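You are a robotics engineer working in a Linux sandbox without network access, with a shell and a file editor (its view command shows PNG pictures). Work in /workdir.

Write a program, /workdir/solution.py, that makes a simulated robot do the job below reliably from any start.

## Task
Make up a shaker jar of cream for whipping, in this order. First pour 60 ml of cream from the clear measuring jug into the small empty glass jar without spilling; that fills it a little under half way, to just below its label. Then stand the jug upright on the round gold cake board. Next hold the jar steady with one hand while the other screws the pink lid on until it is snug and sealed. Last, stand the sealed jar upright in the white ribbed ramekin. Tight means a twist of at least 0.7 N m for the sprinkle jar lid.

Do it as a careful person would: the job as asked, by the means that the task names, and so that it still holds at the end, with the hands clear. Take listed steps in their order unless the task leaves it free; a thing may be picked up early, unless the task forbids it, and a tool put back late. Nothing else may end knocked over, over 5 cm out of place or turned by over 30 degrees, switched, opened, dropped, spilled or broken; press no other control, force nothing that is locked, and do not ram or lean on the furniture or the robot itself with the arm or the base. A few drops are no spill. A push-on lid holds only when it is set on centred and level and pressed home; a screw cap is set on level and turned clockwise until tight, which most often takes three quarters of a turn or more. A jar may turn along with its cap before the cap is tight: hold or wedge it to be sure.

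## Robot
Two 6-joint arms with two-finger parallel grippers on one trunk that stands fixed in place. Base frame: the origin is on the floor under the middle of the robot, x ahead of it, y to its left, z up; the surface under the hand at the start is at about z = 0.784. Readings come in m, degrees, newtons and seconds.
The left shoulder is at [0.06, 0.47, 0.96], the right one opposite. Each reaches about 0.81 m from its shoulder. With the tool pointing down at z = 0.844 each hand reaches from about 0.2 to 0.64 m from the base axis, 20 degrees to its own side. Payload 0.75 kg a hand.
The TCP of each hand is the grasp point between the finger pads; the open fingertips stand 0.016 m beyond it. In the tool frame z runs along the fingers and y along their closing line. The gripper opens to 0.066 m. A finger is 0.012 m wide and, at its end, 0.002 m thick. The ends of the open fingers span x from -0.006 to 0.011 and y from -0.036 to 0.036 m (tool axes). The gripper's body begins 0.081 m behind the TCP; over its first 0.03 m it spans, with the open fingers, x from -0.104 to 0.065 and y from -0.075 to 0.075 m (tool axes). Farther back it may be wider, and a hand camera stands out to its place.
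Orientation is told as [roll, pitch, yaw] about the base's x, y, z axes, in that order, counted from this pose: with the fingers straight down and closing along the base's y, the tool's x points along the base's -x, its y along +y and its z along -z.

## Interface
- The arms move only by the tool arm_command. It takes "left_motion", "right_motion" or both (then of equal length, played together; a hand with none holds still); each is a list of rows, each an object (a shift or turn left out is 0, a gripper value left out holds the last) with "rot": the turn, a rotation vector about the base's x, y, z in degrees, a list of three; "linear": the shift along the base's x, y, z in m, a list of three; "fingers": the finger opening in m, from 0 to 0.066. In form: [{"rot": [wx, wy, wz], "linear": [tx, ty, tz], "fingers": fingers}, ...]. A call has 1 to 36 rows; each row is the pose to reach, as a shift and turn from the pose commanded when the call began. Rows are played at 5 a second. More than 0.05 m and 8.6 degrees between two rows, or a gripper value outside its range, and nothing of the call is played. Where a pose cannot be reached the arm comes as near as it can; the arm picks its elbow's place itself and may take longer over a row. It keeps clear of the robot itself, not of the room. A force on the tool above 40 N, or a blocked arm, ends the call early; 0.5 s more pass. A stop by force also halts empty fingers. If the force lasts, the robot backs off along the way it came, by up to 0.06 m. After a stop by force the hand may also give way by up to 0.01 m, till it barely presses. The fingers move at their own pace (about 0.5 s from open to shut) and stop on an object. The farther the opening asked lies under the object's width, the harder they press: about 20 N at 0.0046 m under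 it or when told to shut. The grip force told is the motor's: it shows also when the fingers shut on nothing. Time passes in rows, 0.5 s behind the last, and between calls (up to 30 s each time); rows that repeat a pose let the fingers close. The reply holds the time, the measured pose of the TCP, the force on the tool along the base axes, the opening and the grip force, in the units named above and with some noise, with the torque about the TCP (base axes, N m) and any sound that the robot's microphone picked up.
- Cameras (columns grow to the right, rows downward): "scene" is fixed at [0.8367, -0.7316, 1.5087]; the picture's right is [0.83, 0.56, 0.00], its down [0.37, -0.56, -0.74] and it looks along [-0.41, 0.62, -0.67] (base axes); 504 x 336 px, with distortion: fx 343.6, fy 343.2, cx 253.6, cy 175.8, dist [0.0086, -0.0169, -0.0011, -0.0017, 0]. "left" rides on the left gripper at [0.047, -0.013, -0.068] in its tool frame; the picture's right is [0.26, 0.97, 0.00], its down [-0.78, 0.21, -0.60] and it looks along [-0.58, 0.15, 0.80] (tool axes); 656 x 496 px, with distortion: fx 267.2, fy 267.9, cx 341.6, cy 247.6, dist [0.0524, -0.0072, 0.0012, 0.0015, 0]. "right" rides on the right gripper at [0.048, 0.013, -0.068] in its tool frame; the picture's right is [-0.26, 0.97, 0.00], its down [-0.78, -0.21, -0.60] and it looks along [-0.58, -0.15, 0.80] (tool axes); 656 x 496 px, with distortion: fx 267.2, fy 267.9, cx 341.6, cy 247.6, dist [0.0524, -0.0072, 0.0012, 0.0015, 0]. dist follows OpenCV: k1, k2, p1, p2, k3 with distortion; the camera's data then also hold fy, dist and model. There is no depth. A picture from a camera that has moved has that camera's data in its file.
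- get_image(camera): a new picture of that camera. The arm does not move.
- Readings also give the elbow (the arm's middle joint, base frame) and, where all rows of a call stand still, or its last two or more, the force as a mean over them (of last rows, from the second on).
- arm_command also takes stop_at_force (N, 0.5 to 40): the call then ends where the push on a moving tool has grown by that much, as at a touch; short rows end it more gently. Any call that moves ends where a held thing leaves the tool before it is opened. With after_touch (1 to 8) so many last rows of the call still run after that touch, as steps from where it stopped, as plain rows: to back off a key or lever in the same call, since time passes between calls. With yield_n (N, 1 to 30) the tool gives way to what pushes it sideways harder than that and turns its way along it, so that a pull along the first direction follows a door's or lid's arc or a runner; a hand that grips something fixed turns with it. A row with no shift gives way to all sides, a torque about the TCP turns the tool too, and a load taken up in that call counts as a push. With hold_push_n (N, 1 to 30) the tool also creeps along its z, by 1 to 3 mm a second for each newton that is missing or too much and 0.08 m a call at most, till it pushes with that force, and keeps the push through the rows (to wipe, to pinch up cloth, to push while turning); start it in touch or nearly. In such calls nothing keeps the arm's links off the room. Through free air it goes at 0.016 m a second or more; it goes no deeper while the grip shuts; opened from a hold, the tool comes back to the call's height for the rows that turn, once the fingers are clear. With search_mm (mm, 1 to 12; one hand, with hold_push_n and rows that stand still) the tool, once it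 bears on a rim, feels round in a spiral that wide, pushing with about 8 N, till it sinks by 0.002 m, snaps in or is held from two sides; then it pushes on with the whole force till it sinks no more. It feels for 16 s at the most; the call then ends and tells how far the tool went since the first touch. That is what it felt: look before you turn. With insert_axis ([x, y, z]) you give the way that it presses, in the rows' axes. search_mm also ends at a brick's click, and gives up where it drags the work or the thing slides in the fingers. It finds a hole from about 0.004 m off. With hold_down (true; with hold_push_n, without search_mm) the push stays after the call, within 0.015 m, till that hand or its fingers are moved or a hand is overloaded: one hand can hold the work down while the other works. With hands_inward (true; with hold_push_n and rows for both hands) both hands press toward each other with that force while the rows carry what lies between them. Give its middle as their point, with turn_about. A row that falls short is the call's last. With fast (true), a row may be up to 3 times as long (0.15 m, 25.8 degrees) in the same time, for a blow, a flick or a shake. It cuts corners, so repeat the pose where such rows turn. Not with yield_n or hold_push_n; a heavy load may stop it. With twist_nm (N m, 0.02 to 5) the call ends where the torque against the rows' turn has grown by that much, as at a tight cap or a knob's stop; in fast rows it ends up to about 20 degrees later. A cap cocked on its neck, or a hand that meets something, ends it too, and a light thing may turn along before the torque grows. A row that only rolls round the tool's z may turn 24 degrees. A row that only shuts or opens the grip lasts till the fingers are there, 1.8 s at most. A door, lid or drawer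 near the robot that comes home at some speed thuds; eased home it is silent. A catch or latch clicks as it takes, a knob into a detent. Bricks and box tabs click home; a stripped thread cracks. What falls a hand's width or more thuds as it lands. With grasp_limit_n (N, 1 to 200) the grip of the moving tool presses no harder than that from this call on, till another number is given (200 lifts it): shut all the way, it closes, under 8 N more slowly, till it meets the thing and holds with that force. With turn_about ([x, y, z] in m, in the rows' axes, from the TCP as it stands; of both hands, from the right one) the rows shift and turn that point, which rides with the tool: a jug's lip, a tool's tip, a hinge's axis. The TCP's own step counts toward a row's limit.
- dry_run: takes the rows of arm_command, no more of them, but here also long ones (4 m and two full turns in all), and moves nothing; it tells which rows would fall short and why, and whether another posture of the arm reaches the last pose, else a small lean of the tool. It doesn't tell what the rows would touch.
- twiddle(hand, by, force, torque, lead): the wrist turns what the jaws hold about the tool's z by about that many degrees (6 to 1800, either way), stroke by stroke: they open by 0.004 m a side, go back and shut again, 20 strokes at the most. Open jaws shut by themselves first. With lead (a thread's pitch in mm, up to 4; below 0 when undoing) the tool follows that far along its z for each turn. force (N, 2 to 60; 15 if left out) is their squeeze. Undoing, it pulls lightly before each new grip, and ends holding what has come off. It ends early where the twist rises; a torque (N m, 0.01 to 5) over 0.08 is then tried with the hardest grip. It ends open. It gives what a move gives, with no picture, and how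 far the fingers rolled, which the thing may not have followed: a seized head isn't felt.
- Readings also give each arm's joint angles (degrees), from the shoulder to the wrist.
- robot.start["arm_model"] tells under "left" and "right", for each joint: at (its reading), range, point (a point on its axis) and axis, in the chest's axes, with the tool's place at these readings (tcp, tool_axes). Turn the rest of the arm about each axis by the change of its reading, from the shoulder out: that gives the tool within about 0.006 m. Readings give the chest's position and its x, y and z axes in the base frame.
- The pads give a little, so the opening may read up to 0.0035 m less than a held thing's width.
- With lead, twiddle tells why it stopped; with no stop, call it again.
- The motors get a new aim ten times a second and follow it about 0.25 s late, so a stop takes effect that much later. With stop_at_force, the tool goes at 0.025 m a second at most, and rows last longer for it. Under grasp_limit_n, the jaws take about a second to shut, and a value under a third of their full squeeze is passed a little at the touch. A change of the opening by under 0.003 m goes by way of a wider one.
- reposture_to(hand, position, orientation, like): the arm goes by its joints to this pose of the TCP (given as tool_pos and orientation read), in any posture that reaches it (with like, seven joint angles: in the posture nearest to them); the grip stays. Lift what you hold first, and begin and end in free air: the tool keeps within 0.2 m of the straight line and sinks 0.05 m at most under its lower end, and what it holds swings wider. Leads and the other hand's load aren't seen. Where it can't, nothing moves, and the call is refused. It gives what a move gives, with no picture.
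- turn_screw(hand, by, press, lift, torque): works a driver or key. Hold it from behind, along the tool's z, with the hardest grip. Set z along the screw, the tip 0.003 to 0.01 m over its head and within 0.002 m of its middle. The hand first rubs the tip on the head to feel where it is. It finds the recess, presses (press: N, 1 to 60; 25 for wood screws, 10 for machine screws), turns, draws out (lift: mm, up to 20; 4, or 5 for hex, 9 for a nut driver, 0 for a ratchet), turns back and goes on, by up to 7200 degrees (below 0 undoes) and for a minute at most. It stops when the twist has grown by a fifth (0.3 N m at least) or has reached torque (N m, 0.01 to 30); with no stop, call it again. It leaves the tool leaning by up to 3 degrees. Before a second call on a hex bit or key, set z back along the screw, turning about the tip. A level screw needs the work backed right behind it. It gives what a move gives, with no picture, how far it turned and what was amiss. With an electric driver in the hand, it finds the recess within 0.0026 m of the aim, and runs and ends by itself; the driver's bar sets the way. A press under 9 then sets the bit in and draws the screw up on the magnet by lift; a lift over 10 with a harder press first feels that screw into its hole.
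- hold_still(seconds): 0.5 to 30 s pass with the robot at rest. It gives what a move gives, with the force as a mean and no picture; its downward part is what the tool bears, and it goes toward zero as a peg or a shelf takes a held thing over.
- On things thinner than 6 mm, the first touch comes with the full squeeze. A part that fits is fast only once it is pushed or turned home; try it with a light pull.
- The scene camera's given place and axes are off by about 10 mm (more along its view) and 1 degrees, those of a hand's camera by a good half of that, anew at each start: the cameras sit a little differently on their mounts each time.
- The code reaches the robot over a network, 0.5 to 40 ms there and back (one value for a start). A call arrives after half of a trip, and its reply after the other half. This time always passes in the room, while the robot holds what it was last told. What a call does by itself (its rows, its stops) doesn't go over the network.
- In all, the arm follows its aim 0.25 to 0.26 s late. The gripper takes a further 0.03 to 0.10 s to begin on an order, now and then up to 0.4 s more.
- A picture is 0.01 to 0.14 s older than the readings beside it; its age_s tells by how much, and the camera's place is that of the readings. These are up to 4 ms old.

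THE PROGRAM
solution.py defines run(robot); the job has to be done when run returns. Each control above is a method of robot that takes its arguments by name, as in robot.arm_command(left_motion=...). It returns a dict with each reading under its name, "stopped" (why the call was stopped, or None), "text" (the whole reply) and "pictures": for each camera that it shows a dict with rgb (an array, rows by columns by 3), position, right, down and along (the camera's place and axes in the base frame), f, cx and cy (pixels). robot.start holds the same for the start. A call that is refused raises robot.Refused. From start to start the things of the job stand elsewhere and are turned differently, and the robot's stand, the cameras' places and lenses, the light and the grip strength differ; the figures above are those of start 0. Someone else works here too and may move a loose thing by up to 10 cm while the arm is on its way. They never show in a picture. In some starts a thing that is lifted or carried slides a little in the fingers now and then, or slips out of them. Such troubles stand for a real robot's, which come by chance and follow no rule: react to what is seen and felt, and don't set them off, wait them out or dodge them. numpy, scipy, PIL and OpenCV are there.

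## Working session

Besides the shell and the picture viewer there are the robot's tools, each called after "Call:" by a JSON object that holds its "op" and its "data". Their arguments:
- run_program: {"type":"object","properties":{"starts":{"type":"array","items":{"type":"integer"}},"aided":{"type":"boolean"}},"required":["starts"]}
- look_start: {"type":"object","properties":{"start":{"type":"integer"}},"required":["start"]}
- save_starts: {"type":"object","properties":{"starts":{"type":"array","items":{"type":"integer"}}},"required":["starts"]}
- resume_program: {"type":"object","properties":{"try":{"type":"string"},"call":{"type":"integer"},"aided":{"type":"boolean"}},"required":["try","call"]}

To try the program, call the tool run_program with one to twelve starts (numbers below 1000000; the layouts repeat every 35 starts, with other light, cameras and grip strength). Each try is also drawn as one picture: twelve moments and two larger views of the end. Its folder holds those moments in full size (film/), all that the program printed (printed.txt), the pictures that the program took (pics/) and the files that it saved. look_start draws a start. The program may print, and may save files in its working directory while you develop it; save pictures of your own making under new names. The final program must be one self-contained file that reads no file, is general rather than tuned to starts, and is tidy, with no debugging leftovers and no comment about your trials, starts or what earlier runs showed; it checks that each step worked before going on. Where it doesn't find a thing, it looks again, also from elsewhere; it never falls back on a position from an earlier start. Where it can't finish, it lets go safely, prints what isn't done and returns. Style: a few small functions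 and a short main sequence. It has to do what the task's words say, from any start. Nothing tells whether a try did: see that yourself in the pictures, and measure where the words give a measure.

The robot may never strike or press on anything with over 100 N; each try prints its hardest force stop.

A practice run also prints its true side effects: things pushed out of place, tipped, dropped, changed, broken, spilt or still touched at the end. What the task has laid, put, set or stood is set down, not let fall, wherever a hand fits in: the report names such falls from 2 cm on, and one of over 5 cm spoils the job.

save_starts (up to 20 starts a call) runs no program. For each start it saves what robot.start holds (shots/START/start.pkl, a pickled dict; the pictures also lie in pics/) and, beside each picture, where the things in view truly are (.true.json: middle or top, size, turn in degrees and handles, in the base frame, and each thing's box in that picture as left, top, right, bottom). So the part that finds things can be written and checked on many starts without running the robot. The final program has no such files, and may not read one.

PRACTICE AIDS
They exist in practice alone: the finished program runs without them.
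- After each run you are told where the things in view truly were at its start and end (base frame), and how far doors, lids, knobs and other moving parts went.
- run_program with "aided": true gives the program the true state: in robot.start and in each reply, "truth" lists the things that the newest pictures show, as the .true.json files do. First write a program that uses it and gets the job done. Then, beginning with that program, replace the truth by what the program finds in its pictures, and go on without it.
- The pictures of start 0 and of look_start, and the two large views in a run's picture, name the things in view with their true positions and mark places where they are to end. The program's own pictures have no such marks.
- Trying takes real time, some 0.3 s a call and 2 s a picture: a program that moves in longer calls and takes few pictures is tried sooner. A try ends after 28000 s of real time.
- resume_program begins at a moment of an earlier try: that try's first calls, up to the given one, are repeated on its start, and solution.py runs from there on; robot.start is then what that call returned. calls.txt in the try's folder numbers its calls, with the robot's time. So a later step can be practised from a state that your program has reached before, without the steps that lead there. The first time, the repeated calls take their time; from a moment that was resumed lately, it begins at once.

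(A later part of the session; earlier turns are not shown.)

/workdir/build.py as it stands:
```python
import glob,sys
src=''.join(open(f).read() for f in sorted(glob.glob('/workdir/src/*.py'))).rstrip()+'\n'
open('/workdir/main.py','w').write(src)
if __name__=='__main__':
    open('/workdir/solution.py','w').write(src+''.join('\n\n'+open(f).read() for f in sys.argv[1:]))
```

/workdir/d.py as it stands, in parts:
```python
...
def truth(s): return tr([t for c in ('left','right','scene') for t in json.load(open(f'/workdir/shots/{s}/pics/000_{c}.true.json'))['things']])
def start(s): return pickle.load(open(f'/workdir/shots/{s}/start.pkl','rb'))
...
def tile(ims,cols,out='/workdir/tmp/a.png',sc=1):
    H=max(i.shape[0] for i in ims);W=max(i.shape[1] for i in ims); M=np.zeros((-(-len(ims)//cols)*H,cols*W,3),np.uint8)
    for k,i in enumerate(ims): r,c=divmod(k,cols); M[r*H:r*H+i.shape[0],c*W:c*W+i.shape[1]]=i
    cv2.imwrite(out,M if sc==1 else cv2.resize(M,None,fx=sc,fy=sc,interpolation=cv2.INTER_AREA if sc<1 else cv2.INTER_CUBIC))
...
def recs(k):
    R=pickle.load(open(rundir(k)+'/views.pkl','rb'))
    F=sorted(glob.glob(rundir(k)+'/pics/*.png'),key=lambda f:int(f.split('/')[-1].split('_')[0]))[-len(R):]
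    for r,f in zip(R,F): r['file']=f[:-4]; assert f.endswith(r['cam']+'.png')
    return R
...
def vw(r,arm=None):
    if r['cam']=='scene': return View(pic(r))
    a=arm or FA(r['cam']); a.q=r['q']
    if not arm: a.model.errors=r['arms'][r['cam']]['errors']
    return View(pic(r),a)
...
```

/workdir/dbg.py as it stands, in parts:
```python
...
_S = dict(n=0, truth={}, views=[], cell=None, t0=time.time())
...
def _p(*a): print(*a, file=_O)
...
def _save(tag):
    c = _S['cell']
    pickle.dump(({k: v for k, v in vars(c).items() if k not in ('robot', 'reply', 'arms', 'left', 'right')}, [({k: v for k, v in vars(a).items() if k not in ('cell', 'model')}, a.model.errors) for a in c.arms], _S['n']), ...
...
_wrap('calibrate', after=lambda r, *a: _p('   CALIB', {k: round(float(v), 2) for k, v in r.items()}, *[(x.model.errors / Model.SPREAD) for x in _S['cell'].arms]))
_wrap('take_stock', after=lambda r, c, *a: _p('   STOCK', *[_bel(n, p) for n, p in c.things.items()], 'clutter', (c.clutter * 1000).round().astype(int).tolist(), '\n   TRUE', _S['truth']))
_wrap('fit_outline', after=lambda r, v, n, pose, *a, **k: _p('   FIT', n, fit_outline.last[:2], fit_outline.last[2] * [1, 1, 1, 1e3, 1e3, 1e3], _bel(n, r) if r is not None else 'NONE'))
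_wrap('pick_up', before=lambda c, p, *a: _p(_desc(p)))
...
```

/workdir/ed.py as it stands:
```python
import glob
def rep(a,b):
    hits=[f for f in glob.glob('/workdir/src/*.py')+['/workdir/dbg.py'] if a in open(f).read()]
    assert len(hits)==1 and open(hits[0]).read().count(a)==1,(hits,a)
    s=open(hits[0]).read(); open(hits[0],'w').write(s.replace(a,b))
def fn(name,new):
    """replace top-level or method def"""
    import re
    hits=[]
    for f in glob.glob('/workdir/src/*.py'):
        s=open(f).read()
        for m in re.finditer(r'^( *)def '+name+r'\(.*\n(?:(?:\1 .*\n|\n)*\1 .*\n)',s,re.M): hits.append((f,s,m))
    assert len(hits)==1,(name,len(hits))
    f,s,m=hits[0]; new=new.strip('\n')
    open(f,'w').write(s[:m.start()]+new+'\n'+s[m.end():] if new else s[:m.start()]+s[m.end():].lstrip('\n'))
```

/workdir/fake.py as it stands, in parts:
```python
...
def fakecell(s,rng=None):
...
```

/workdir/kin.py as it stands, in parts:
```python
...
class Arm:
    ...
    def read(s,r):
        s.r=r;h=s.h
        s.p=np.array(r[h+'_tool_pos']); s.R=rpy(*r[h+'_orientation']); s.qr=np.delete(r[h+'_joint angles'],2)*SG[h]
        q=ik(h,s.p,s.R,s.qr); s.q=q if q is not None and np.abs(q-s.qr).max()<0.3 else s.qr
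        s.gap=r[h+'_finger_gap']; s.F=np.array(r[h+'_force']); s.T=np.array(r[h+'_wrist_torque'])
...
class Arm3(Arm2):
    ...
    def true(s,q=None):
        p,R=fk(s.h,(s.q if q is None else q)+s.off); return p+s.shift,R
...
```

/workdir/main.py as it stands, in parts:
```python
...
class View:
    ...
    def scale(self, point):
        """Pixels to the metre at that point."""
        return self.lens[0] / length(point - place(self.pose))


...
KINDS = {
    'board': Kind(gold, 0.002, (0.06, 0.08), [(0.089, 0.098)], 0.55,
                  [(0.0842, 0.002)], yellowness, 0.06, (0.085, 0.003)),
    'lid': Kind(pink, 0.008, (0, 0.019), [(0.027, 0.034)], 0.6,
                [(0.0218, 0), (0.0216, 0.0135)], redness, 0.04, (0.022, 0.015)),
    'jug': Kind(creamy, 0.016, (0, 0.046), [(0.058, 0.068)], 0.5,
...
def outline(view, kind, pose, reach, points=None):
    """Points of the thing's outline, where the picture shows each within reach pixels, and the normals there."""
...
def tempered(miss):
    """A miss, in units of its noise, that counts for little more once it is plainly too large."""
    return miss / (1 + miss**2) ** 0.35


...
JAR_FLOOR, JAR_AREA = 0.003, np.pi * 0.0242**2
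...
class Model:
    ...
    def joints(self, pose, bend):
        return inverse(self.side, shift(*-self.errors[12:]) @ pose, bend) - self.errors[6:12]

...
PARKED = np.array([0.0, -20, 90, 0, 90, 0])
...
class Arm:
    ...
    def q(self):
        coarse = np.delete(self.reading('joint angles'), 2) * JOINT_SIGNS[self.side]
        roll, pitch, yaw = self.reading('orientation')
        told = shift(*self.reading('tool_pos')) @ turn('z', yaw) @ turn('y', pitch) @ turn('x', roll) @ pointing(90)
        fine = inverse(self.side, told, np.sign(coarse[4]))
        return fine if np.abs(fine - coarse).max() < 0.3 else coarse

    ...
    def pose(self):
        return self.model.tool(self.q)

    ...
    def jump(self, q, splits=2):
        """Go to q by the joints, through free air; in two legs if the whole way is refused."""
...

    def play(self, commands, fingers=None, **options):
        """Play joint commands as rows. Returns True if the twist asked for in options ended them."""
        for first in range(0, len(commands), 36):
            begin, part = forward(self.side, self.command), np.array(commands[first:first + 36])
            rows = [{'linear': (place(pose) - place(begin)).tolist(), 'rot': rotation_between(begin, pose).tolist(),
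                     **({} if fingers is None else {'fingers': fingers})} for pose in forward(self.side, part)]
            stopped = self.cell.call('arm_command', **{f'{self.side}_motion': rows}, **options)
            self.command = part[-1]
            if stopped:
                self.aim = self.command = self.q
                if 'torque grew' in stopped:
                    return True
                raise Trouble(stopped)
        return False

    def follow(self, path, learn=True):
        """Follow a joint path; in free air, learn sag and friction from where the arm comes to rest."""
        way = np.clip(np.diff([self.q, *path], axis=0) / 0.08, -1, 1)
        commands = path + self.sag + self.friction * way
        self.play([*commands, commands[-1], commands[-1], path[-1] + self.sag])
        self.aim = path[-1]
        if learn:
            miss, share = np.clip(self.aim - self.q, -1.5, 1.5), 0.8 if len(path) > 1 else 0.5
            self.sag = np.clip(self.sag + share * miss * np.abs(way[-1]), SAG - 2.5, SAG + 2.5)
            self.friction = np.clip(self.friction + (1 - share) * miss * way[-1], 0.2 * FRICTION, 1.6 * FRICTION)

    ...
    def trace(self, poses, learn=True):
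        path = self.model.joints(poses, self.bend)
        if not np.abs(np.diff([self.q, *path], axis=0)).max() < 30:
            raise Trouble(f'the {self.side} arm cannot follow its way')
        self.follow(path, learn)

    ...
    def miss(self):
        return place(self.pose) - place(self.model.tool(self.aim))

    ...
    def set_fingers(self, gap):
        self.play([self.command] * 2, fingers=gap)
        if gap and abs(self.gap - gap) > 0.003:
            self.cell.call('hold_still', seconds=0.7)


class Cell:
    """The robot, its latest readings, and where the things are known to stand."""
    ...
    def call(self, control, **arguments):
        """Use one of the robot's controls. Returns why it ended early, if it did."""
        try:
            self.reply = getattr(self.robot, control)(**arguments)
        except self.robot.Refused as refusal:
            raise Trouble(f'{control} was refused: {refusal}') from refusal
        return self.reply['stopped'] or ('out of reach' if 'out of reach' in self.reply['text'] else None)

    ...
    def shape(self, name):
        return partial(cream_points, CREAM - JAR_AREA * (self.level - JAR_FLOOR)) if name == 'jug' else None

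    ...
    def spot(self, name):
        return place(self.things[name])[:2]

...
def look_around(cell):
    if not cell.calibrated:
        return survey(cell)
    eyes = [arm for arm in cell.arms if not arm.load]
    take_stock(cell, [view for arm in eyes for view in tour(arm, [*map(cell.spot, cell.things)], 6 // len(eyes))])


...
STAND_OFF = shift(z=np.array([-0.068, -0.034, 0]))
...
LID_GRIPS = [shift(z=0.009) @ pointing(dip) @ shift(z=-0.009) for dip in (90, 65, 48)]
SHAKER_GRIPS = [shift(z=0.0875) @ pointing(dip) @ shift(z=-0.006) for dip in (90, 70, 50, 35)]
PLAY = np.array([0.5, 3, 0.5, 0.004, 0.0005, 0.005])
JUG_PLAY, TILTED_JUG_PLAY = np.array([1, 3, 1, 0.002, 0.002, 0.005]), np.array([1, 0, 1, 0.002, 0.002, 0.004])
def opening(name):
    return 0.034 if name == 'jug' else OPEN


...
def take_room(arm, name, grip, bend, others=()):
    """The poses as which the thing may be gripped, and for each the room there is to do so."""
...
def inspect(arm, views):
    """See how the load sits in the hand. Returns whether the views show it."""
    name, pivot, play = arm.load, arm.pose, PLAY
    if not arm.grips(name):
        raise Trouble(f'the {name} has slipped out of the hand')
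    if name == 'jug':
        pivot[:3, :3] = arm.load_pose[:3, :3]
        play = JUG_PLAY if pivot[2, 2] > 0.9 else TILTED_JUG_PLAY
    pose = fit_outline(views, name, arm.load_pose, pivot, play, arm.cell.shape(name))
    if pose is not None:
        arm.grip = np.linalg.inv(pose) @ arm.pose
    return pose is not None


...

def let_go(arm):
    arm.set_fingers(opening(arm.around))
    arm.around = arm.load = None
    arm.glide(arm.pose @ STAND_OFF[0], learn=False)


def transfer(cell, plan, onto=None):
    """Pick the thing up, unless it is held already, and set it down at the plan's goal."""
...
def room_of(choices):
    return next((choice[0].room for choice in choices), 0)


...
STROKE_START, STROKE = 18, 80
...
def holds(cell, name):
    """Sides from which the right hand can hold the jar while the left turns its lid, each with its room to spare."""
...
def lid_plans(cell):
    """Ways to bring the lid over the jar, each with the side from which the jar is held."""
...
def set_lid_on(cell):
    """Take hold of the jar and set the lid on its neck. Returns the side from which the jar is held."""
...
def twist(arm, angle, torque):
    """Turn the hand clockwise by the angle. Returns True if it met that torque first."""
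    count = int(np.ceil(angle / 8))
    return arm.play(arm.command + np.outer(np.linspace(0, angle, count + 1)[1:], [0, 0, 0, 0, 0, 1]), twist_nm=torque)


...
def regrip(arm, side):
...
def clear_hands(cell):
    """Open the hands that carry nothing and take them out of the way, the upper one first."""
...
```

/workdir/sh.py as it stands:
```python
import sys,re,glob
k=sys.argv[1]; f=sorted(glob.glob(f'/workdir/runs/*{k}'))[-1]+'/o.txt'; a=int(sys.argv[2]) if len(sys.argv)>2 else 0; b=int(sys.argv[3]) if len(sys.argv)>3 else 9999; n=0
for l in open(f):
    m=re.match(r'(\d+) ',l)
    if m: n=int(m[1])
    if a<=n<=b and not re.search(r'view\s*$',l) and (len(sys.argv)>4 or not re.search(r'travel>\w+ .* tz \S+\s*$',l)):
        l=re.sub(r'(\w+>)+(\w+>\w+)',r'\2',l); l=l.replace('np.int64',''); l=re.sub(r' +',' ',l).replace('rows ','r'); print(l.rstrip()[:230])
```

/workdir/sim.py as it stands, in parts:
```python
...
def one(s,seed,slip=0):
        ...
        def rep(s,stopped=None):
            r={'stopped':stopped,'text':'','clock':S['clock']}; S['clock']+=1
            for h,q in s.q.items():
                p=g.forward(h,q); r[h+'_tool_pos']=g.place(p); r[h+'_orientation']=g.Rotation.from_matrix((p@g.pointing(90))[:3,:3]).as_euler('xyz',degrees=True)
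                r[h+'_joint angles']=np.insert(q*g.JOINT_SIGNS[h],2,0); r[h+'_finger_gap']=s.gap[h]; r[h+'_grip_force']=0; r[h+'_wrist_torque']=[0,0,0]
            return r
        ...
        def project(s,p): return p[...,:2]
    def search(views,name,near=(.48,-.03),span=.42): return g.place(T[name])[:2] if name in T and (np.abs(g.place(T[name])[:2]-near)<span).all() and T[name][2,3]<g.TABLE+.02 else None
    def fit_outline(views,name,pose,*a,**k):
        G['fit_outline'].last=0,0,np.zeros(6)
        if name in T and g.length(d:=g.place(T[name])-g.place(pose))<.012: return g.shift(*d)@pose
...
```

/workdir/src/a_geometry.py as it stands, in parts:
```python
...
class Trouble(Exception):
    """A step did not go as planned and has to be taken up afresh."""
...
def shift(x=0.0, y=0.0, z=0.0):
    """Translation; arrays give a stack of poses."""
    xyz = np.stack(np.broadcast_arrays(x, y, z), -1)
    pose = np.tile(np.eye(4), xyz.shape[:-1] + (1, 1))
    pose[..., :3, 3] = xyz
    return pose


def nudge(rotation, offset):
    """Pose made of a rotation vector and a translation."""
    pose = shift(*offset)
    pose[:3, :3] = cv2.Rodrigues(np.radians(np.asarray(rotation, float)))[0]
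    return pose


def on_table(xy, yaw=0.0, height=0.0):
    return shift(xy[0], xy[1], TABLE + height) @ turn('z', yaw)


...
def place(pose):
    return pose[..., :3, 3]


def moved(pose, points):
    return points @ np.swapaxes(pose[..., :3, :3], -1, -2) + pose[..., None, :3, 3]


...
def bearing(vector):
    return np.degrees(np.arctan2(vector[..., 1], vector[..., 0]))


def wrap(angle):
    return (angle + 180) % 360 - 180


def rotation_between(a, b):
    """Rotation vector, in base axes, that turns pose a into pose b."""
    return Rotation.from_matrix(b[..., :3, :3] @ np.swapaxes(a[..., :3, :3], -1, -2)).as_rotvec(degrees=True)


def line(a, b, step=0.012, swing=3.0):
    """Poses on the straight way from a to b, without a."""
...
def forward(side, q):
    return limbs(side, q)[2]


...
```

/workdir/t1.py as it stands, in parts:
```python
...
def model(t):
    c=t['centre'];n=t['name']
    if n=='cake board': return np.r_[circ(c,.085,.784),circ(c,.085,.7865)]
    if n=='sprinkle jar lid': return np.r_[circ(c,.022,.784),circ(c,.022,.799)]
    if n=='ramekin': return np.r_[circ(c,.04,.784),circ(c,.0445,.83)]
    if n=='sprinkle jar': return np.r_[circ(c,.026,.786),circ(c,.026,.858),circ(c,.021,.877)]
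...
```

```bash
cd /workdir && cat > e1.py <<'E'
from ed import *
rep(""", 'clutter', (c.clutter * 1000).round().astype(int).tolist(), '\\n   TRUE', _S['truth']))""",""", '\\n   TRUE', *[f"{n}({v[0]*1000:.0f},{v[1]*1000:.0f},{v[2]*1000-784:.0f} y{v[3]:.0f} t{v[4]})" for n, v in _S['truth'].items()]))""")
E
python e1.py; cat > exp.py <<'E'
def _load(robot):
    import glob
    cell = Cell(robot)
    s = next(s for s in (0, 6, 11, 27, 34, 2) if np.abs(np.subtract(pickle.load(open(f'/workdir/shots/{s}/start.pkl', 'rb'))['left_tool_pos'], robot.start['left_tool_pos'])).max() < 0.001)
    f = sorted(glob.glob(sorted(glob.glob(f'/workdir/runs/01[79]_start{s}'))[-1] + '/state_*pour*.pkl'), key=lambda f: int(f.split('state_')[1].split('_')[0]))[0]
    d, arms, n = pickle.load(open(f, 'rb')); vars(cell).update(d); cell.level = JAR_FLOOR
    for a, (v, e) in zip(cell.arms, arms): a.model.errors = e; a.jump(PARKED)
    return cell
def _say(cell, tag):
    t = _S['truth']; r = cell.reply
    _p(f"   X {tag}: rel {wrap(t['jar'][3]-t['lid'][3]-_S['rel0']-180)+180:.0f} jar y{t['jar'][3]} t{t['jar'][4]} {np.multiply(t['jar'][:3],1000)-(0,0,784)} L tz {r['left_wrist_torque'][2]} F {r['left_force']} z {place(cell.left.pose)[2]*1000-784:.1f} q6 {cell.left.q[5]:.1f} | R tz {r['right_wrist_torque'][2]} yaw {bearing(cell.right.pose[:2,2]):.1f} z {place(cell.right.pose)[2]*1000-784:.1f} gap {cell.right.gap*1000:.1f} {r['right_grip_force']}N")
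def _run(robot):
    cell = _load(robot); arm, holder = cell.arms
    for _ in range(3):
        try: side = set_lid_on(cell); break
        except Trouble: clear_hands(cell); look_around(cell)
    _S['rel0'] = _S['truth']['jar'][3] - _S['truth']['lid'][3]
    _say(cell, 'set on')
    for _ in range(6):
        regrip(arm, side); _say(cell, 'regrip')
        snug = twist(arm, STROKE, 0.25); _say(cell, 'stroke')
        if snug: break
    regrip(arm, side); _say(cell, 'regrip'); cell.side = side; cell.rel0 = _S['rel0']; _save('tight')
    for _ in range(12):
        arm.play([arm.command + [0, 0, 0, 0, 0, 4]]); _say(cell, 'step')
E
python build.py dbg.py exp.py; (python sim.py 0 "range(35)" v > tmp/s0.txt; python sim.py 1 "range(35)" v > tmp/s1.txt) > /dev/null 2>&1 &
```

```text
(no output)
```

Call:
{"op": "run_program", "data": {"starts": [0,34], "aided": true}}

```text
start 0: the program ran to its end; ended at 0 s after 0 calls; force stops 0; side effects: none; picture: runs/020_start0/film.png
truly, at the start (base frame, m): measuring jug middle [0.352, -0.231, 0.856], turned 57.0 degrees; sprinkle jar middle [0.542, -0.04, 0.83], turned 31.0 degrees; cake board middle [0.677, -0.231, 0.785], turned -110.0 degrees; ramekin middle [0.612, 0.192, 0.807], turned 134.0 degrees; sprinkle jar lid middle [0.462, 0.15, 0.791], turned -90.0 degrees; bundled apron middle [0.368, 0.452, 0.844], turned -82.0 degrees
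truly, at the end (base frame, m): measuring jug middle [0.352, -0.231, 0.856], turned 57.0 degrees; sprinkle jar middle [0.542, -0.04, 0.83], turned 31.0 degrees; cake board middle [0.677, -0.231, 0.785], turned -110.0 degrees; ramekin middle [0.612, 0.192, 0.807], turned 134.0 degrees; sprinkle jar lid middle [0.462, 0.15, 0.791], turned -90.0 degrees; bundled apron middle [0.368, 0.452, 0.844], turned -82.0 degrees

        ~~~~~~~~~~~~~~~~~~~~~~~~~~~~~~~~~~~~~~~~~~~~~~~~~~~~~~~~~~~~~~~~~~~~~~~~~~~~~~~~~~~~~~~~~~~~~~~~~~~~~~~~~~~~~~~~~~~~~~~~~~~~~~~~~~~~~~~~~~~~~~~~~~~~~~~^^^
IndexError: list index out of range

start 34: the program ran to its end; ended at 0 s after 0 calls; force stops 0; side effects: none; picture: runs/020_start34/film.png
truly, at the start (base frame, m): measuring jug middle [0.365, -0.117, 0.856], turned 169.0 degrees; sprinkle jar middle [0.394, 0.028, 0.83], turned -94.0 degrees; cake board middle [0.625, -0.228, 0.785], turned 171.0 degrees; ramekin middle [0.562, 0.16, 0.807], turned 10.0 degrees; sprinkle jar lid middle [0.4, 0.139, 0.791], turned -90.0 degrees; bundled apron middle [0.368, 0.402, 0.844], turned -82.0 degrees; bundled apron middle [0.37, 0.415, 0.806], turned -90.0 degrees
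truly, at the end (base frame, m): measuring jug middle [0.365, -0.117, 0.856], turned 169.0 degrees; sprinkle jar middle [0.394, 0.028, 0.83], turned -94.0 degrees; cake board middle [0.625, -0.228, 0.785], turned 171.0 degrees; ramekin middle [0.562, 0.16, 0.807], turned 10.0 degrees; sprinkle jar lid middle [0.4, 0.139, 0.791], turned -90.0 degrees; bundled apron middle [0.368, 0.402, 0.844], turned -82.0 degrees; bundled apron middle [0.37, 0.415, 0.806], turned -90.0 degrees

        ~~~~~~~~~~~~~~~~~~~~~~~~~~~~~~~~~~~~~~~~~~~~~~~~~~~~~~~~~~~~~~~~~~~~~~~~~~~~~~~~~~~~~~~~~~~~~~~~~~~~~~~~~~~~~~~~~~~~~~~~~~~~~~~~~~~~~~~~~~~~~~~~~~~~~~~^^^
IndexError: list index out of range
```

```bash
cd /workdir && ls runs/019_start0 runs/019_start34 runs/017_start0 | head -40; find . -name "state_*" -not -path "./tmp/sim*" | head -20
```

```text
runs/017_start0:
calls.txt
film
film.png
follow.pkl
o.txt
pics
printed.txt
solution.py
state_0_look_around.pkl
state_103_look_around.pkl
state_160_look_around.pkl
views.pkl

runs/019_start0:
calls.txt
film
film.png
follow.pkl
o.txt
pics
printed.txt
solution.py
state_0_look_around.pkl
state_105_look_around.pkl
state_164_look_around.pkl
state_244_look_around.pkl
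state_277_look_around.pkl
state_297_look_around.pkl
state_404_look_around.pkl
state_424_look_around.pkl
state_443_look_around.pkl
state_462_look_around.pkl
state_481_look_around.pkl
state_500_look_around.pkl
views.pkl

runs/019_start34:
calls.txt
film
./runs/014_start6/state_0_look_around.pkl
./runs/015_start0/state_0_look_around.pkl
./runs/015_start0/state_71_pour_cream.pkl
./runs/019_start27/state_0_look_around.pkl
./runs/019_start27/state_159_look_around.pkl
./runs/019_start27/state_411_look_around.pkl
./runs/019_start27/state_615_look_around.pkl
./runs/019_start27/state_442_look_around.pkl
./runs/019_start27/state_196_look_around.pkl
./runs/019_start27/state_267_look_around.pkl
./runs/019_start27/state_374_look_around.pkl
./runs/019_start27/state_304_look_around.pkl
./runs/019_start27/state_550_look_around.pkl
./runs/018_start3/state_0_look_around.pkl
./runs/016_start27/state_0_look_around.pkl
./runs/016_start27/state_162_park_jug.pkl
./runs/016_start27/state_71_pour_cream.pkl
./runs/015_start6/state_0_look_around.pkl
./runs/015_start6/state_198_park_jug.pkl
./runs/015_start6/state_71_pour_cream.pkl
```

```bash
cd /workdir && python - <<'E'
s=open('exp.py').read()
s=s.replace("'/state_*pour*.pkl'), key=lambda f: int(f.split('state_')[1].split('_')[0]))[0]","'/state_*.pkl'), key=lambda f: int(f.split('state_')[1].split('_')[0]))[1]")
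s=s.replace("a.jump(PARKED)\n    return cell","a.jump(PARKED)\n    look_around(cell)\n    return cell")
open('exp.py','w').write(s)
E
python build.py dbg.py exp.py
```

```text
(no output)
```

Call:
{"op": "run_program", "data": {"starts": [0,34], "aided": true}}

```text
start 0: the program ran to its end; ended at 128 s after 91 calls; force stops 0; side effects: none; picture: runs/021_start0/film.png
truly, at the start (base frame, m): measuring jug middle [0.352, -0.231, 0.856], turned 57.0 degrees; sprinkle jar middle [0.542, -0.04, 0.83], turned 31.0 degrees; cake board middle [0.677, -0.231, 0.785], turned -110.0 degrees; ramekin middle [0.612, 0.192, 0.807], turned 134.0 degrees; sprinkle jar lid middle [0.462, 0.15, 0.791], turned -90.0 degrees; bundled apron middle [0.368, 0.452, 0.844], turned -82.0 degrees
truly, at the end (base frame, m): measuring jug middle [0.352, -0.231, 0.856], turned 57.0 degrees; sprinkle jar middle [0.428, 0.055, 0.83], turned 38.0 degrees; cake board middle [0.677, -0.231, 0.785], turned -110.0 degrees; ramekin middle [0.612, 0.192, 0.807], turned 134.0 degrees; sprinkle jar lid middle [0.462, 0.15, 0.791], turned -90.0 degrees; bundled apron middle [0.368, 0.452, 0.844], turned -82.0 degrees; candle cup middle [0.742, 0.05, 0.806], turned -90.0 degrees; bundled apron middle [0.37, 0.465, 0.806], turned -90.0 degrees
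ile "solution.py", line 629, in call
    raise Trouble(f'{control} was refused: {refusal}') from refusal
<run_path>.Trouble: arm_command was refused: row 1 steps farther than a row can; nothing moved

start 34: the program ran to its end; ended at 167 s after 112 calls; force stops 0; side effects: bead jar is still touched; bead jar/cap is still touched; picture: runs/021_start34/film.png
truly, at the start (base frame, m): measuring jug middle [0.365, -0.117, 0.856], turned 169.0 degrees; sprinkle jar middle [0.394, 0.028, 0.83], turned -94.0 degrees; cake board middle [0.625, -0.228, 0.785], turned 171.0 degrees; ramekin middle [0.562, 0.16, 0.807], turned 10.0 degrees; sprinkle jar lid middle [0.4, 0.139, 0.791], turned -90.0 degrees; bundled apron middle [0.368, 0.402, 0.844], turned -82.0 degrees; bundled apron middle [0.37, 0.415, 0.806], turned -90.0 degrees
truly, at the end (base frame, m): measuring jug middle [0.365, -0.117, 0.856], turned 169.0 degrees; sprinkle jar middle [0.389, 0.024, 0.832], turned -115.0 degrees; cake board middle [0.625, -0.228, 0.785], turned 171.0 degrees; ramekin middle [0.562, 0.16, 0.807], turned 10.0 degrees; sprinkle jar lid middle [0.39, 0.024, 0.874], turned 116.0 degrees; candle cup middle [0.68, 0.039, 0.806], turned -90.0 degrees; bundled apron middle [0.368, 0.402, 0.844], turned -82.0 degrees; bundled apron middle [0.37, 0.415, 0.806], turned -90.0 degrees
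```

```bash
cd /workdir; for s in 0 34; do grep " X \|TROUB\|END" runs/021_start$s/o.txt | cut -c1-200; done; cut -c1-200 tmp/s0.txt
```

```text
TROUBLE the jar is not where it was @ set_lid_on>make_room>transfer>pick_up>grasp>confirm
TROUBLE arm_command was refused: row 1 steps farther than a row can; nothing moved @ set_lid_on>make_room>transfer>park>travel>swing
TROUBLE arm_command was refused: row 1 steps farther than a row can; nothing moved @ clear_hands>park>travel>swing
END 91 real 226s {'jug': (0.352, -0.231, 0.856, 57.0, 0), 'jar': (0.428, 0.055, 0.83, 38.0, 0), 'board': (0.677, -0.231, 0.785, -110.0, 0), 'ramekin': (0.612, 0.192, 0.807, 134.0, 0), 'lid': (0.462, 0
   X set on: rel 0 jar y-94.0 t1 [394.  27.  46.] L tz 0.01 F [-3.8, 4.7, 4.9] z 100.5 q6 -71.6 | R tz 0.23 yaw -0.3 z 56.5 gap 49.5 32.6N
   X regrip: rel 1 jar y-94.0 t1 [394.  27.  46.] L tz 0.01 F [9.4, -12.4, 1.3] z 101.3 q6 -72.1 | R tz 0.06 yaw -0.3 z 56.6 gap 49.4 31.9N
   X stroke: rel 80 jar y-94.0 t1 [394.  27.  47.] L tz 0.09 F [7.3, -9.6, 0.0] z 100.9 q6 7.3 | R tz -0.05 yaw -0.3 z 56.9 gap 49.4 32.4N
   X regrip: rel 81 jar y-93.0 t0 [394.  27.  46.] L tz -0.01 F [7.3, -10.3, 0.1] z 99.9 q6 -72.0 | R tz 0.0 yaw -0.2 z 56.2 gap 49.3 31.9N
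   X stroke: rel 160 jar y-93.0 t0 [394.  28.  48.] L tz 0.1 F [7.6, -10.8, 0.2] z 100.5 q6 7.4 | R tz 0.16 yaw 0.0 z 57.6 gap 49.3 31.9N
   X regrip: rel 161 jar y-93.0 t0 [393.  28.  47.] L tz -0.02 F [-2.6, 2.5, -0.3] z 100.3 q6 -72.2 | R tz 0.13 yaw -0.1 z 56.8 gap 49.3 31.9N
   X stroke: rel 241 jar y-93.0 t0 [393.  28.  47.] L tz 0.11 F [6.6, -10.2, 0.4] z 99.5 q6 7.6 | R tz -0.07 yaw -0.2 z 57.2 gap 49.3 31.4N
   X regrip: rel 240 jar y-93.0 t0 [393.  28.  46.] L tz 0.04 F [14.8, -22.8, 3.9] z 100.1 q6 -71.8 | R tz -0.02 yaw -0.1 z 56.2 gap 49.1 31.8N
   X stroke: rel 254 jar y-97.0 t1 [390.  28.  46.] L tz -0.37 F [-8.5, 12.6, -1.1] z 100.2 q6 -54.5 | R tz 0.35 yaw -0.2 z 56.3 gap 48.4 28.6N
   X regrip: rel 254 jar y-97.0 t1 [390.  28.  47.] L tz 0.04 F [1.1, -0.9, -0.3] z 101.2 q6 -72.6 | R tz 0.21 yaw -0.1 z 56.9 gap 48.4 28.7N
   X step: rel 256 jar y-97.0 t1 [390.  28.  47.] L tz 0.46 F [-7.2, 10.0, -0.3] z 100.7 q6 -70.3 | R tz -0.18 yaw -0.4 z 56.5 gap 48.4 28.8N
   X step: rel 260 jar y-97.0 t1 [390.  28.  47.] L tz 0.59 F [-6.0, 6.6, 0.0] z 100.8 q6 -66.6 | R tz -0.18 yaw -0.3 z 56.6 gap 48.4 29.2N
   X step: rel 263 jar y-97.0 t1 [391.  28.  48.] L tz 0.64 F [-8.8, 11.5, 0.2] z 102.2 q6 -62.9 | R tz -0.27 yaw -0.3 z 58.2 gap 48.4 28.9N
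   X step: rel 266 jar y-98.0 t1 [391.  27.  47.] L tz 0.7 F [-3.0, 4.2, -0.9] z 101.4 q6 -59.1 | R tz -0.51 yaw -0.6 z 57.3 gap 48.2 28.7N
   X step: rel 270 jar y-98.0 t2 [391.  27.  48.] L tz 0.67 F [-13.7, 17.4, -1.8] z 101.6 q6 -55.0 | R tz -0.57 yaw -0.5 z 57.5 gap 48.4 28.6N
   X step: rel 271 jar y-101.0 t2 [390.  27.  48.] L tz 0.65 F [0.3, -3.7, -0.1] z 101.7 q6 -50.8 | R tz -0.43 yaw -0.7 z 57.5 gap 48.4 28.9N
   X step: rel 271 jar y-106.0 t2 [389.  26.  48.] L tz 0.54 F [-3.0, 3.0, 0.3] z 101.4 q6 -46.1 | R tz -0.07 yaw -0.9 z 57.3 gap 47.3 31.9N
   X step: rel 270 jar y-110.0 t2 [389.  25.  48.] L tz 0.49 F [0.0, -3.3, -0.5] z 101.5 q6 -42.4 | R tz -0.22 yaw -0.9 z 57.2 gap 46.9 31.0N
   X step: rel 271 jar y-113.0 t2 [388.  25.  48.] L tz 0.74 F [-5.7, 5.1, 0.1] z 101.6 q6 -39.2 | R tz -0.35 yaw -1.0 z 57.2 gap 46.7 30.3N
   X step: rel 272 jar y-114.0 t2 [387.  25.  48.] L tz 1.2 F [-9.8, 8.1, 0.3] z 101.8 q6 -36.6 | R tz -1.08 yaw -1.1 z 57.5 gap 46.7 30.1N
   X step: rel 271 jar y-115.0 t2 [388.  25.  48.] L tz 1.26 F [-6.3, 4.2, 0.5] z 101.7 q6 -32.7 | R tz -1.19 yaw -1.0 z 57.2 gap 46.7 30.0N
   X step: rel 271 jar y-115.0 t2 [389.  24.  48.] L tz 1.18 F [-16.3, 16.6, -0.7] z 101.8 q6 -28.3 | R tz -1.11 yaw -1.2 z 57.1 gap 46.7 30.1N
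END 112 real 338s {'jug': (0.365, -0.117, 0.856, 169.0, 0), 'jar': (0.389, 0.024, 0.832, -115.0, 2), 'board': (0.625, -0.228, 0.785, 171.0, 0), 'ramekin': (0.562, 0.16, 0.807, 10.0, 0), 'lid': (0.39, 
ok  0 431 7s jug,jar,jug,jug,lid,shaker  
ok  1 432 6s jug,lid,jug,jug,lid,shaker  
ok  2 433 7s jug,jar,jug,jug,lid,shaker  
ok  3 429 6s jug,jar,jug,jug,lid,shaker  
ok  4 381 5s jug,jug,jug,lid,shaker  
ok  5 430 6s jug,lid,jug,jug,lid,shaker  
ok  6 328 4s jug,jug,lid,shaker  
ok  7 379 5s jug,jug,jug,lid,shaker  
ok  8 429 6s jug,jar,jug,jug,lid,shaker  
ok  9 482 7s jug,lid,jar,jug,jug,lid,shaker  
ok  10 480 7s jug,lid,jar,jug,jug,lid,shaker  
ok  11 380 5s lid,jug,jug,lid,shaker  
ok  12 483 10s jug,lid,jug,jug,jar,lid,shaker  
ok  13 429 6s jug,jar,jug,jug,lid,shaker  
ok  14 432 6s jug,jar,jug,jug,lid,shaker  
ok  15 429 6s jug,jar,jug,jug,lid,shaker  
ok  16 380 5s jar,jug,jug,lid,shaker  
ok  17 327 4s jug,jug,lid,shaker  
BAD 18 413 34s jug,jug  no way to put the lid on. no way to put the lid on. no way to put the lid on. no way to put the lid on. no way to put the lid on. no way to put the lid on. no way to put the li
ok  19 379 5s jug,jug,jug,lid,shaker  
ok  20 376 7s jug,jug,jug,lid,shaker  
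ok  21 425 6s jug,jar,jug,jug,lid,shaker  
ok  22 327 5s jug,jug,lid,shaker  the left arm cannot follow its way. 
ok  23 435 6s jug,jar,jug,jug,lid,shaker  
ok  24 484 7s jug,lid,jar,jug,jug,lid,shaker  
ok  25 483 15s jug,lid,jar,jug,jug,lid,shaker  
ok  26 381 5s jug,jug,jug,lid,shaker  
ok  27 330 4s jug,jug,lid,shaker  
ok  28 380 5s jar,jug,jug,lid,shaker  
ok  29 387 5s lid,jug,jug,lid,shaker  
ok  30 386 5s lid,jug,jug,lid,shaker  
ok  31 429 6s jug,jar,jug,jug,lid,shaker  
ok  32 486 7s jug,lid,jar,jug,jug,lid,shaker  
ok  33 379 5s jar,jug,jug,lid,shaker  
ok  34 329 4s jug,jug,lid,shaker  
34 of 35
```

```bash
cd /workdir && python sh.py 021_start0 22 100 all | cut -c1-200 | tail -64; grep -v "^ok" tmp/s1.txt | cut -c1-300; grep TROUB -B3 tmp/sim22/o.txt | cut -c1-200
```

```text
32 50.6 r travel>swing r10 p [498.7 -52.7 258.3] q6 67 gap 65.9 0N tz 0.05 jar(505,-28,46 y30 t0)
33 52.4 r travel>jump r0 p [ 367.7 -469.2 394.5] q6 0 gap 65.9 0N tz -0.07
STEP look_around real 85s
34 54.1 l travel>jump r0 p [306.3 228. 411. ] q6 1 gap 65.9 0N tz 0.16
37 57.1 l travel>jump r0 p [455.7 212.7 371.8] q6 -78 gap 65.9 0N tz -0.44
40 60.5 l travel>jump r0 p [260. 69.4 390.9] q6 -147 gap 65.9 0N tz -0.02
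43 64.2 l travel>jump r0 p [363.9 472.2 392. ] q6 -0 gap 65.9 0N tz 0.03
44 66.1 r travel>jump r0 p [ 357.8 -313.3 389.6] q6 -61 gap 65.9 0N tz -0.02
47 68.8 r travel>jump r0 p [ 369.5 -153.6 378.7] q6 -43 gap 65.9 0N tz 0.25
50 72.2 r travel>jump r0 p [ 430.3 -228. 412.8] q6 77 gap 65.9 0N tz -0.03
53 75.1 r travel>jump r0 p [ 366. -468.2 393.7] q6 -0 gap 65.9 0N tz 0.02
 FIT board (519, 519) [ 0. 0. 0. 1.9 -0.4 0. ] ~board(679.1,-229.6,0.0 y0.0 t0.0)
 FIT ramekin (447, 453) [ 0. 0. 0. 1.2 -1. 0. ] ~ramekin(612.3,194.2,23.0 y0.0 t0.0)
 FIT jug (442, 450) [ 0. 0. 0. -0.6 5.1 0. ] ~jug(361.3,-243.7,72.5 y0.0 t0.0)
 FIT jar (540, 540) [ 0. 0. 0. -0.2 -0.3 0. ] ~jar(507.1,-26.6,46.5 y0.0 t0.0)
 FIT lid (545, 552) [0. 0. 0. 1.3 0.9 0. ] ~lid(463.1,151.4,7.5 y0.0 t0.0)
 STOCK ~board(679.1,-229.6,0.0 y0.0 t0.0) ~ramekin(612.3,194.2,23.0 y0.0 t0.0) ~jug(354.5,-231.3,72.5 y57.5 t0.0) ~jar(507.1,-26.6,46.5 y0.0 t0.0) ~lid(463.1,151.4,7.5 y0.0 t0.0)
 TRUE jug(352,-231,72 y57 t0) jar(505,-28,46 y30 t0) board(677,-231,1 y-110 t0) ramekin(612,192,23 y134 t0) lid(462,150,7 y-90 t0) cup(742,50,22 y-90 t0)
 PLAN jar right +1 ['JAR1'] [507.1 -26.6]->[420. 50.] turn 10 h18 r20
54 76.5 r grasp>set_fingers r2 p [ 365.5 -468.6 393.5] q6 -0 gap 65.9 0N tz -0.01
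55 78.9 l travel>jump r0 p [498.1 66.2 277.3] q6 -75 gap 65.9 0N tz -0.45
56 81.0 l travel>swing r8 p [507.6 60.6 157.5] q6 -75 gap 65.9 0N tz 0.32
57 82.8 r travel>jump r0 p [458.3 -47.4 276.4] q6 73 gap 65.9 0N tz -0.22
58 85.6 r travel>swing r11 p [459.9 -40.6 94.5] q6 73 gap 65.9 0N tz -0.02
 FIT jar (80, 90) [ 0. 0. 0. -0.7 -0.7 1.5] ~jar(506.3,-27.3,48.0 y-0.0 t0.0)
61 88.5 r grasp>glide r6 p [481.8 -33. 74.1] q6 73 gap 65.9 0N tz -0.19
 FIT jar (76, 86) [ 0. 0. 0. -0.8 -0.7 1.5] ~jar(506.4,-27.2,48.1 y0.0 t0.0)
64 91.9 r grasp>glide r9 p [506.3 -28. 47.5] q6 70 gap 65.9 0N tz 0.25
65 93.0 r grasp>set_fingers r2 p [506.7 -27.8 48.7] q6 70 gap 49.7 20N tz 0.25 jar(505,-28,47 y30 t0)
66 95.2 r pick_up>glide r8 p [506.8 -29. 65.9] q6 68 gap 49.7 20N tz -0.26 ~jar(508.7,-28.5,63.2 y14.8 t0.3) jar(505,-29,64 y30 t0)
67 96.5 r pick_up>settle r4 p [504.8 -27.7 65.9] q6 68 gap 49.7 20N tz 0.16 ~jar(506.7,-27.2,63.1 y15.0 t0.4) jar(503,-28,64 y30 t0)
70 98.6 views_of>view jar(504,-28,65 y30 t0)
 FIT jar (91, 113) [ 0. 0.9 -0. 0.1 0.2 -4.3] ~jar(504.2,-27.8,67.1 y14.9 t1.1)
72 101.0 l travel>swing r8 p [501.2 63.6 271.1] q6 -75 gap 65.9 0N tz 0.14
73 102.1 l travel>jump r0 p [432.9 115.7 265.2] q6 -76 gap 65.9 0N tz 0.35 jar(504,-27,66 y30 t0)
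74 104.1 l travel>swing r7 p [434.5 116.6 171. ] q6 -77 gap 65.9 0N tz 0.30
 PLAN jar right +1 ['JAR1'] [507.1 -26.6]->[420. 50.] turn 10 h18 r20
75 107.4 r transfer>carry r14 p [422.2 51.4 65.9] q6 69 gap 50.2 20N tz -0.13 ~jar(421.2,51.1,66.3 y25.6 t0.3) jar(424,53,47 y37 t2)
 FIT jar (11, 30) [ 0. 2.4 -0. -4.2 0.1 3.1] NONE
80 111.2 r put_down>glide r5 p [423.9 51. 64.2] q6 71 gap 50.2 20N tz 0.22 ~jar(422.9,50.7,64.6 y25.2 t1.1) jar(426,53,46 y37 t1)
81 112.6 r put_down>settle r4 p [423.8 51. 64. ] q6 72 gap 50.2 21N tz -0.10 ~jar(422.9,50.7,64.3 y25.3 t1.2) jar(426,53,46 y37 t0)
82 114.0 r put_down>settle r4 p [424.4 51.4 63.8] q6 70 gap 50.0 20N tz -0.05 ~jar(423.5,51.1,64.2 y25.3 t0.7) jar(426,53,46 y38 t0)
83 115.3 r put_down>settle r4 p [424.5 51. 63.6] q6 71 gap 50.0 20N tz -0.33 ~jar(423.5,50.7,64.0 y25.6 t1.1)
84 116.6 r put_down>settle r4 p [424.2 51. 63.7] q6 71 gap 50.0 20N tz 0.00 ~jar(423.2,50.7,64.1 y25.6 t0.9)
85 120.0 r put_down>glide r14 p [426.7 54. 63.7] q6 72 gap 50.0 20N tz 0.20 ~jar(425.7,53.7,64.0 y25.6 t1.8) jar(429,56,46 y38 t1)
86 122.0 r let_go>set_fingers r2 p [426.8 53.8 63.7] q6 72 gap 65.9 0N tz 0.17 ~jar(425.8,53.5,64.0 y25.4 t1.8) jar(428,55,46 y38 t0)
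87 124.3 r let_go>glide r9 p [385.4 34.1 119.3] q6 75 gap 65.9 0N tz 0.02
88 126.4 l travel>swing r8 p [428.6 120.4 274.8] q6 -77 gap 65.9 0N tz -0.28
89 128.3 l travel>jump r0 p [368.5 470.1 397.5] q6 -0 gap 65.9 0N tz 0.01
TROUBLE arm_command was refused: row 1 steps farther than a row can; nothing moved @ travel>swing
TROUBLE arm_command was refused: row 1 steps farther than a row can; nothing moved @ travel>swing
91, in _follow
 d = dict(side=s.side, q0=s.q, path=np.array(path), sag=s.sag.copy(), fr=s.friction.copy(), load=s.load, tag=_stack()); r = _fo(s, path, *a, **k); d.update(q=s.q, n=_S['n']); _S['follow'].append(d); r
 ~~~^^^^^^^^^^^^^^^^^^
 File "solution.py", line 579, in follow
 self.play([*commands, commands[-1], commands[-1], path[-1] + self.sag])
 ~~~~~~~~~^^^^^^^^^^^^^^^^^^^^^^^^^^^^^^^^^^^^^^^^^^^^^^^^^^^^^^^^^^^^^^
 File "solution.py", line 566, in play
 stopped = self.cell.call('arm_command', **{f'{self.side}_motion': rows}, **options)
 File "solution.py", line 629, in call
 raise Trouble(f'{control} was refused: {refusal}') from refusal
<run_path>.Trouble: arm_command was refused: row 1 steps farther than a row can; nothing moved

END 91 real 226s {'jug': (0.352, -0.231, 0.856, 57.0, 0), 'jar': (0.428, 0.055, 0.83, 38.0, 0), 'board': (0.677, -0.231, 0.785, -110.0, 0), 'ramekin': (0.612, 0.192, 0.807, 134.0, 0), 'lid': (0.462, 0
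BAD 11 383 5s lid,jug,jug,lid,shaker <jar> <ROW TOO LONG> 
BAD 18 413 32s jug,jug  no way to put the lid on. no way to put the lid on. no way to put the lid on. no way to put the lid on. no way to put the lid on. no way to put the lid on. no way to put the lid on. no way to put the lid on. no way to put the lid on. no way to put the lid on. no way to put th
33 of 35
161 161 l park_jug>stand>transfer>views_of>view    
   FIT jug (0, 0) [0. 0. 0. 0. 0. 0.] ~jug(593.0,-258.8,100.3 y-45.2 t0.1)
   FIT board (0, 0) [0. 0. 0. 0. 0. 0.] NONE
TROUBLE the board is not where it was @ park_jug>stand>transfer>confirm
--
271 271 l screw_lid>regrip>set_fingers rows 2 p [282.1 -59.2 101.1] q6 -160 gap 42.0 0N tz 0.00    
272 272 l screw_lid>twist rows 6 p [282.1 -59.2 101.1] q6 -145 gap 42.0 0N tz 0.00   the torque grew 
273 273 l clear_hands>let_go>set_fingers rows 2 p [282.1 -59.2 101.1] q6 -145 gap 66.0 0N tz 0.00    
TROUBLE the left arm cannot follow its way @ clear_hands>let_go>glide
```

```bash
cd /workdir && cat > e1.py <<'E'
from ed import *
fn('play','''
    def play(self, commands, fingers=None, **options):
        """Play joint commands as rows. Returns True if the twist asked for in options ended them."""
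        commands = np.concatenate([np.linspace(a, b, 1 + len(line(*forward(self.side, [a, b]), 0.045, 8.3)))[1:]
                                   for a, b in zip([self.command, *commands], commands)])
        for first in range(0, len(commands), 36):
            begin, part = forward(self.side, self.command), commands[first:first + 36]
            rows = [{'linear': (place(pose) - place(begin)).tolist(), 'rot': rotation_between(begin, pose).tolist(),
                     **({} if fingers is None else {'fingers': fingers})} for pose in forward(self.side, part)]
            stopped = self.cell.call('arm_command', **{f'{self.side}_motion': rows}, **options)
            self.command = part[-1]
            if stopped:
                self.aim = self.command = self.q
                if 'torque grew' in stopped:
                    return True
                raise Trouble(stopped)
        return False
''')
fn('let_go','''
def let_go(arm):
    arm.set_fingers(opening(arm.around))
    arm.around = arm.load = None
    way = line(arm.pose, arm.pose @ STAND_OFF[0])
    arm.trace(way[:max(1, np.isfinite(arm.model.joints(way, arm.bend)[:, 1]).sum())], learn=False)
''')
fn('fit_outline','''
def fit_outline(views, name, guesses, pivot, spread, shape=None, share=0.11):
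    """The thing's pose as refined from the best of the guesses; None unless well over that share of its outline fits.

    It may turn about and shift along the axes of the pose pivot by about spread.
    If its outline depends on its pose, shape gives the points for a pose.
    """
    def refine(guess):
        def posed(x):
            return pivot @ nudge(*np.split(x * spread, 2)) @ np.linalg.inv(pivot) @ guess

        def misses(x):
            return np.concatenate([np.sum((view.project(moved(posed(x), points)) - pixels) * normals, 1)
                                   for view, (points, pixels, normals) in zip(views, edges)])

        x = np.zeros(6)
        for slack, noise in ((0.008, 4), (0.005, 2.5), (0.003, 1.5), (0.002, 1)):
            points = shape(posed(x)) if shape else KINDS[name].points
            edges = [outline(view, KINDS[name], posed(x), int(slack * view.scale(place(guess))) + 2, points) for view in views]
            x = least_squares(lambda x: np.r_[tempered(misses(x) / noise), 2 * x / noise], x, ftol=1e-4).x
        return np.sum(np.abs(misses(x)) < 1.5), posed(x)

    counts, poses = zip(*map(refine, np.reshape(guesses, (-1, 4, 4))))
    chosen = np.argmax(np.array(counts) > 0.93 * max(counts))
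    fit_outline.last = [int(count) for count in counts], place(poses[chosen]) - place(np.reshape(guesses, (-1, 4, 4))[0])
    return poses[chosen] if counts[chosen] > 10 + share * 90 * len(views) else None
''')
rep("""    pose = fit_outline(views, name, arm.load_pose, pivot, play, arm.cell.shape(name))""","""    pose = fit_outline(views, name, arm.load_pose @ SLIDES, pivot, play, arm.cell.shape(name))""")
rep("""PLAY = np.array([0.5, 3,""","""SLIDES = shift(z=np.array([0, -0.01, -0.02]))
PLAY = np.array([0.5, 3,""")
rep("fit_outline.last[:2], fit_outline.last[2] * [1, 1, 1, 1e3, 1e3, 1e3],","fit_outline.last[0], fit_outline.last[1] * 1e3,")
rep("""        if learn:
            miss, share""","""        if learn and self.miss[2] < 0.006:
            miss, share""")
rep("in free air, learn sag and friction from where the arm comes to rest.","unless something bears the hand up, learn sag and friction from where it comes to rest.")
E
python e1.py; sed -i "s/G\['fit_outline'\].last=0,0,np.zeros(6)/G['fit_outline'].last=0,np.zeros(3); pose=np.reshape(pose,(-1,4,4))[0]/" sim.py; cat > t14.py <<'E'
from fake import *
R=recs('021_start0')
for n0 in (69,77):
    rr=[r for r in R if n0<=r['n']<=n0+2]; V=[vw(r) for r in rr]; a=rr[0]['arms']['right']; nom=a['pose']@np.linalg.inv(a['grip'])
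    p=fit_outline(V,'jar',nom@SLIDES,a['pose'],PLAY); print([r['n'] for r in rr],fit_outline.last,None if p is None else place(p@shift(z=.0465)),rr[-1]['truth']['jar'])
c=fakecell(18); print({n:c.spot(n) for n in c.things},c.clutter)
c.things['jug']=on_table(c.spot('board'),-45)
print([(round(float(bearing(s[:2,0]))),round(float(r),4)) for s,r in holds(c,'jar')]); print(take_room(c.left,'lid',LID_GRIPS[0],1)[1]); print(room_of(lid_plans(c)))
E
python t14.py; grep -n "PLAN\|TROUB" tmp/sim18/o.txt | head -5
```

```text
[69, 71] ([90, 15, 12], array([-0.004, -0.001,  0.003])) [ 0.504 -0.028  0.851] (0.504, -0.028, 0.849, 30.0, 0)
[77, 79] ([11, 151, 70], array([-0.005, -0.002, -0.018])) [0.422 0.052 0.832] (0.424, 0.053, 0.831, 37.0, 2)
{'board': array([ 0.645, -0.133]), 'ramekin': array([0.635, 0.102]), 'jug': array([ 0.388, -0.188]), 'jar': array([ 0.397, -0.031]), 'lid': array([0.4  , 0.097])} [[0.72  0.014 0.027 0.06 ]
 [0.368 0.302 0.15  0.1  ]]
[]
[-0.014 -0.014 -0.013 -0.006  0.002  0.002  0.002  0.002  0.002 -1.    -0.004 -0.012 -0.014 -0.014 -0.013 -0.006  0.    -0.006 -0.008 -0.008 -0.007 -0.001 -0.004 -0.012]
0
61:   PLAN jug right -1 ['HANDLE1'] [ 387.7 -188. ]->[288.5 -70.5] turn 20 h27 r20
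82:   PLAN jug right -1 ['HANDLE1'] [ 387.7 -188. ]->[288.5 -70.5] turn 20 h27 r20
201:   PLAN jug right -1 [] [289.1 -70.9]->[ 645. -133.] turn -35 h120 r20
238:TROUBLE no way to put the lid on @ screw_lid>set_lid_on>best
262:TROUBLE no way to put the lid on @ screw_lid>set_lid_on>best
```

```bash
cd /workdir && cat > t14.py <<'E'
from fake import *
ims=[]
for s in (18,31):
    for c in ('scene','left'): ims.append(cv2.resize(cv2.imread(f'shots/{s}/pics/000_{c}.png'),(656,470)))
tile(ims,2)
for s in range(35):
    t=truth(s); ap=[x for cam in('left','right','scene') for x in json.load(open(f'/workdir/shots/{s}/pics/000_{cam}.true.json'))['things'] if 'apron' in x['name'] ]
    print(s,t['lid'],t['ramekin'],{(tuple(a['centre']),tuple(a['size'])) for a in ap}) if ap and ap[0]['centre'][1]-t['lid'][1]<.27 else None
E
python t14.py
```

```text
5 [0.4   0.182] [0.619 0.219] {((0.368, 0.402, 0.844), (0.274, 0.232, 0.045)), ((0.37, 0.415, 0.806), (0.322, 0.235, 0.045))}
6 [0.4   0.215] [0.558 0.105] {((0.37, 0.465, 0.806), (0.322, 0.235, 0.045)), ((0.368, 0.452, 0.844), (0.274, 0.232, 0.045))}
11 [0.4   0.227] [0.587 0.204] {((0.37, 0.465, 0.806), (0.322, 0.235, 0.045)), ((0.368, 0.452, 0.844), (0.274, 0.232, 0.045))}
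18 [0.4   0.097] [0.635 0.102] {((0.368, 0.302, 0.844), (0.274, 0.232, 0.045)), ((0.37, 0.315, 0.806), (0.322, 0.235, 0.045))}
25 [0.4   0.168] [0.553 0.098] {((0.368, 0.402, 0.844), (0.274, 0.232, 0.045)), ((0.37, 0.415, 0.806), (0.322, 0.235, 0.045))}
30 [0.45  0.198] [0.511 0.102] {((0.418, 0.402, 0.844), (0.274, 0.232, 0.045))}
34 [0.4   0.139] [0.562 0.16 ] {((0.368, 0.402, 0.844), (0.274, 0.232, 0.045)), ((0.37, 0.415, 0.806), (0.322, 0.235, 0.045))}
```

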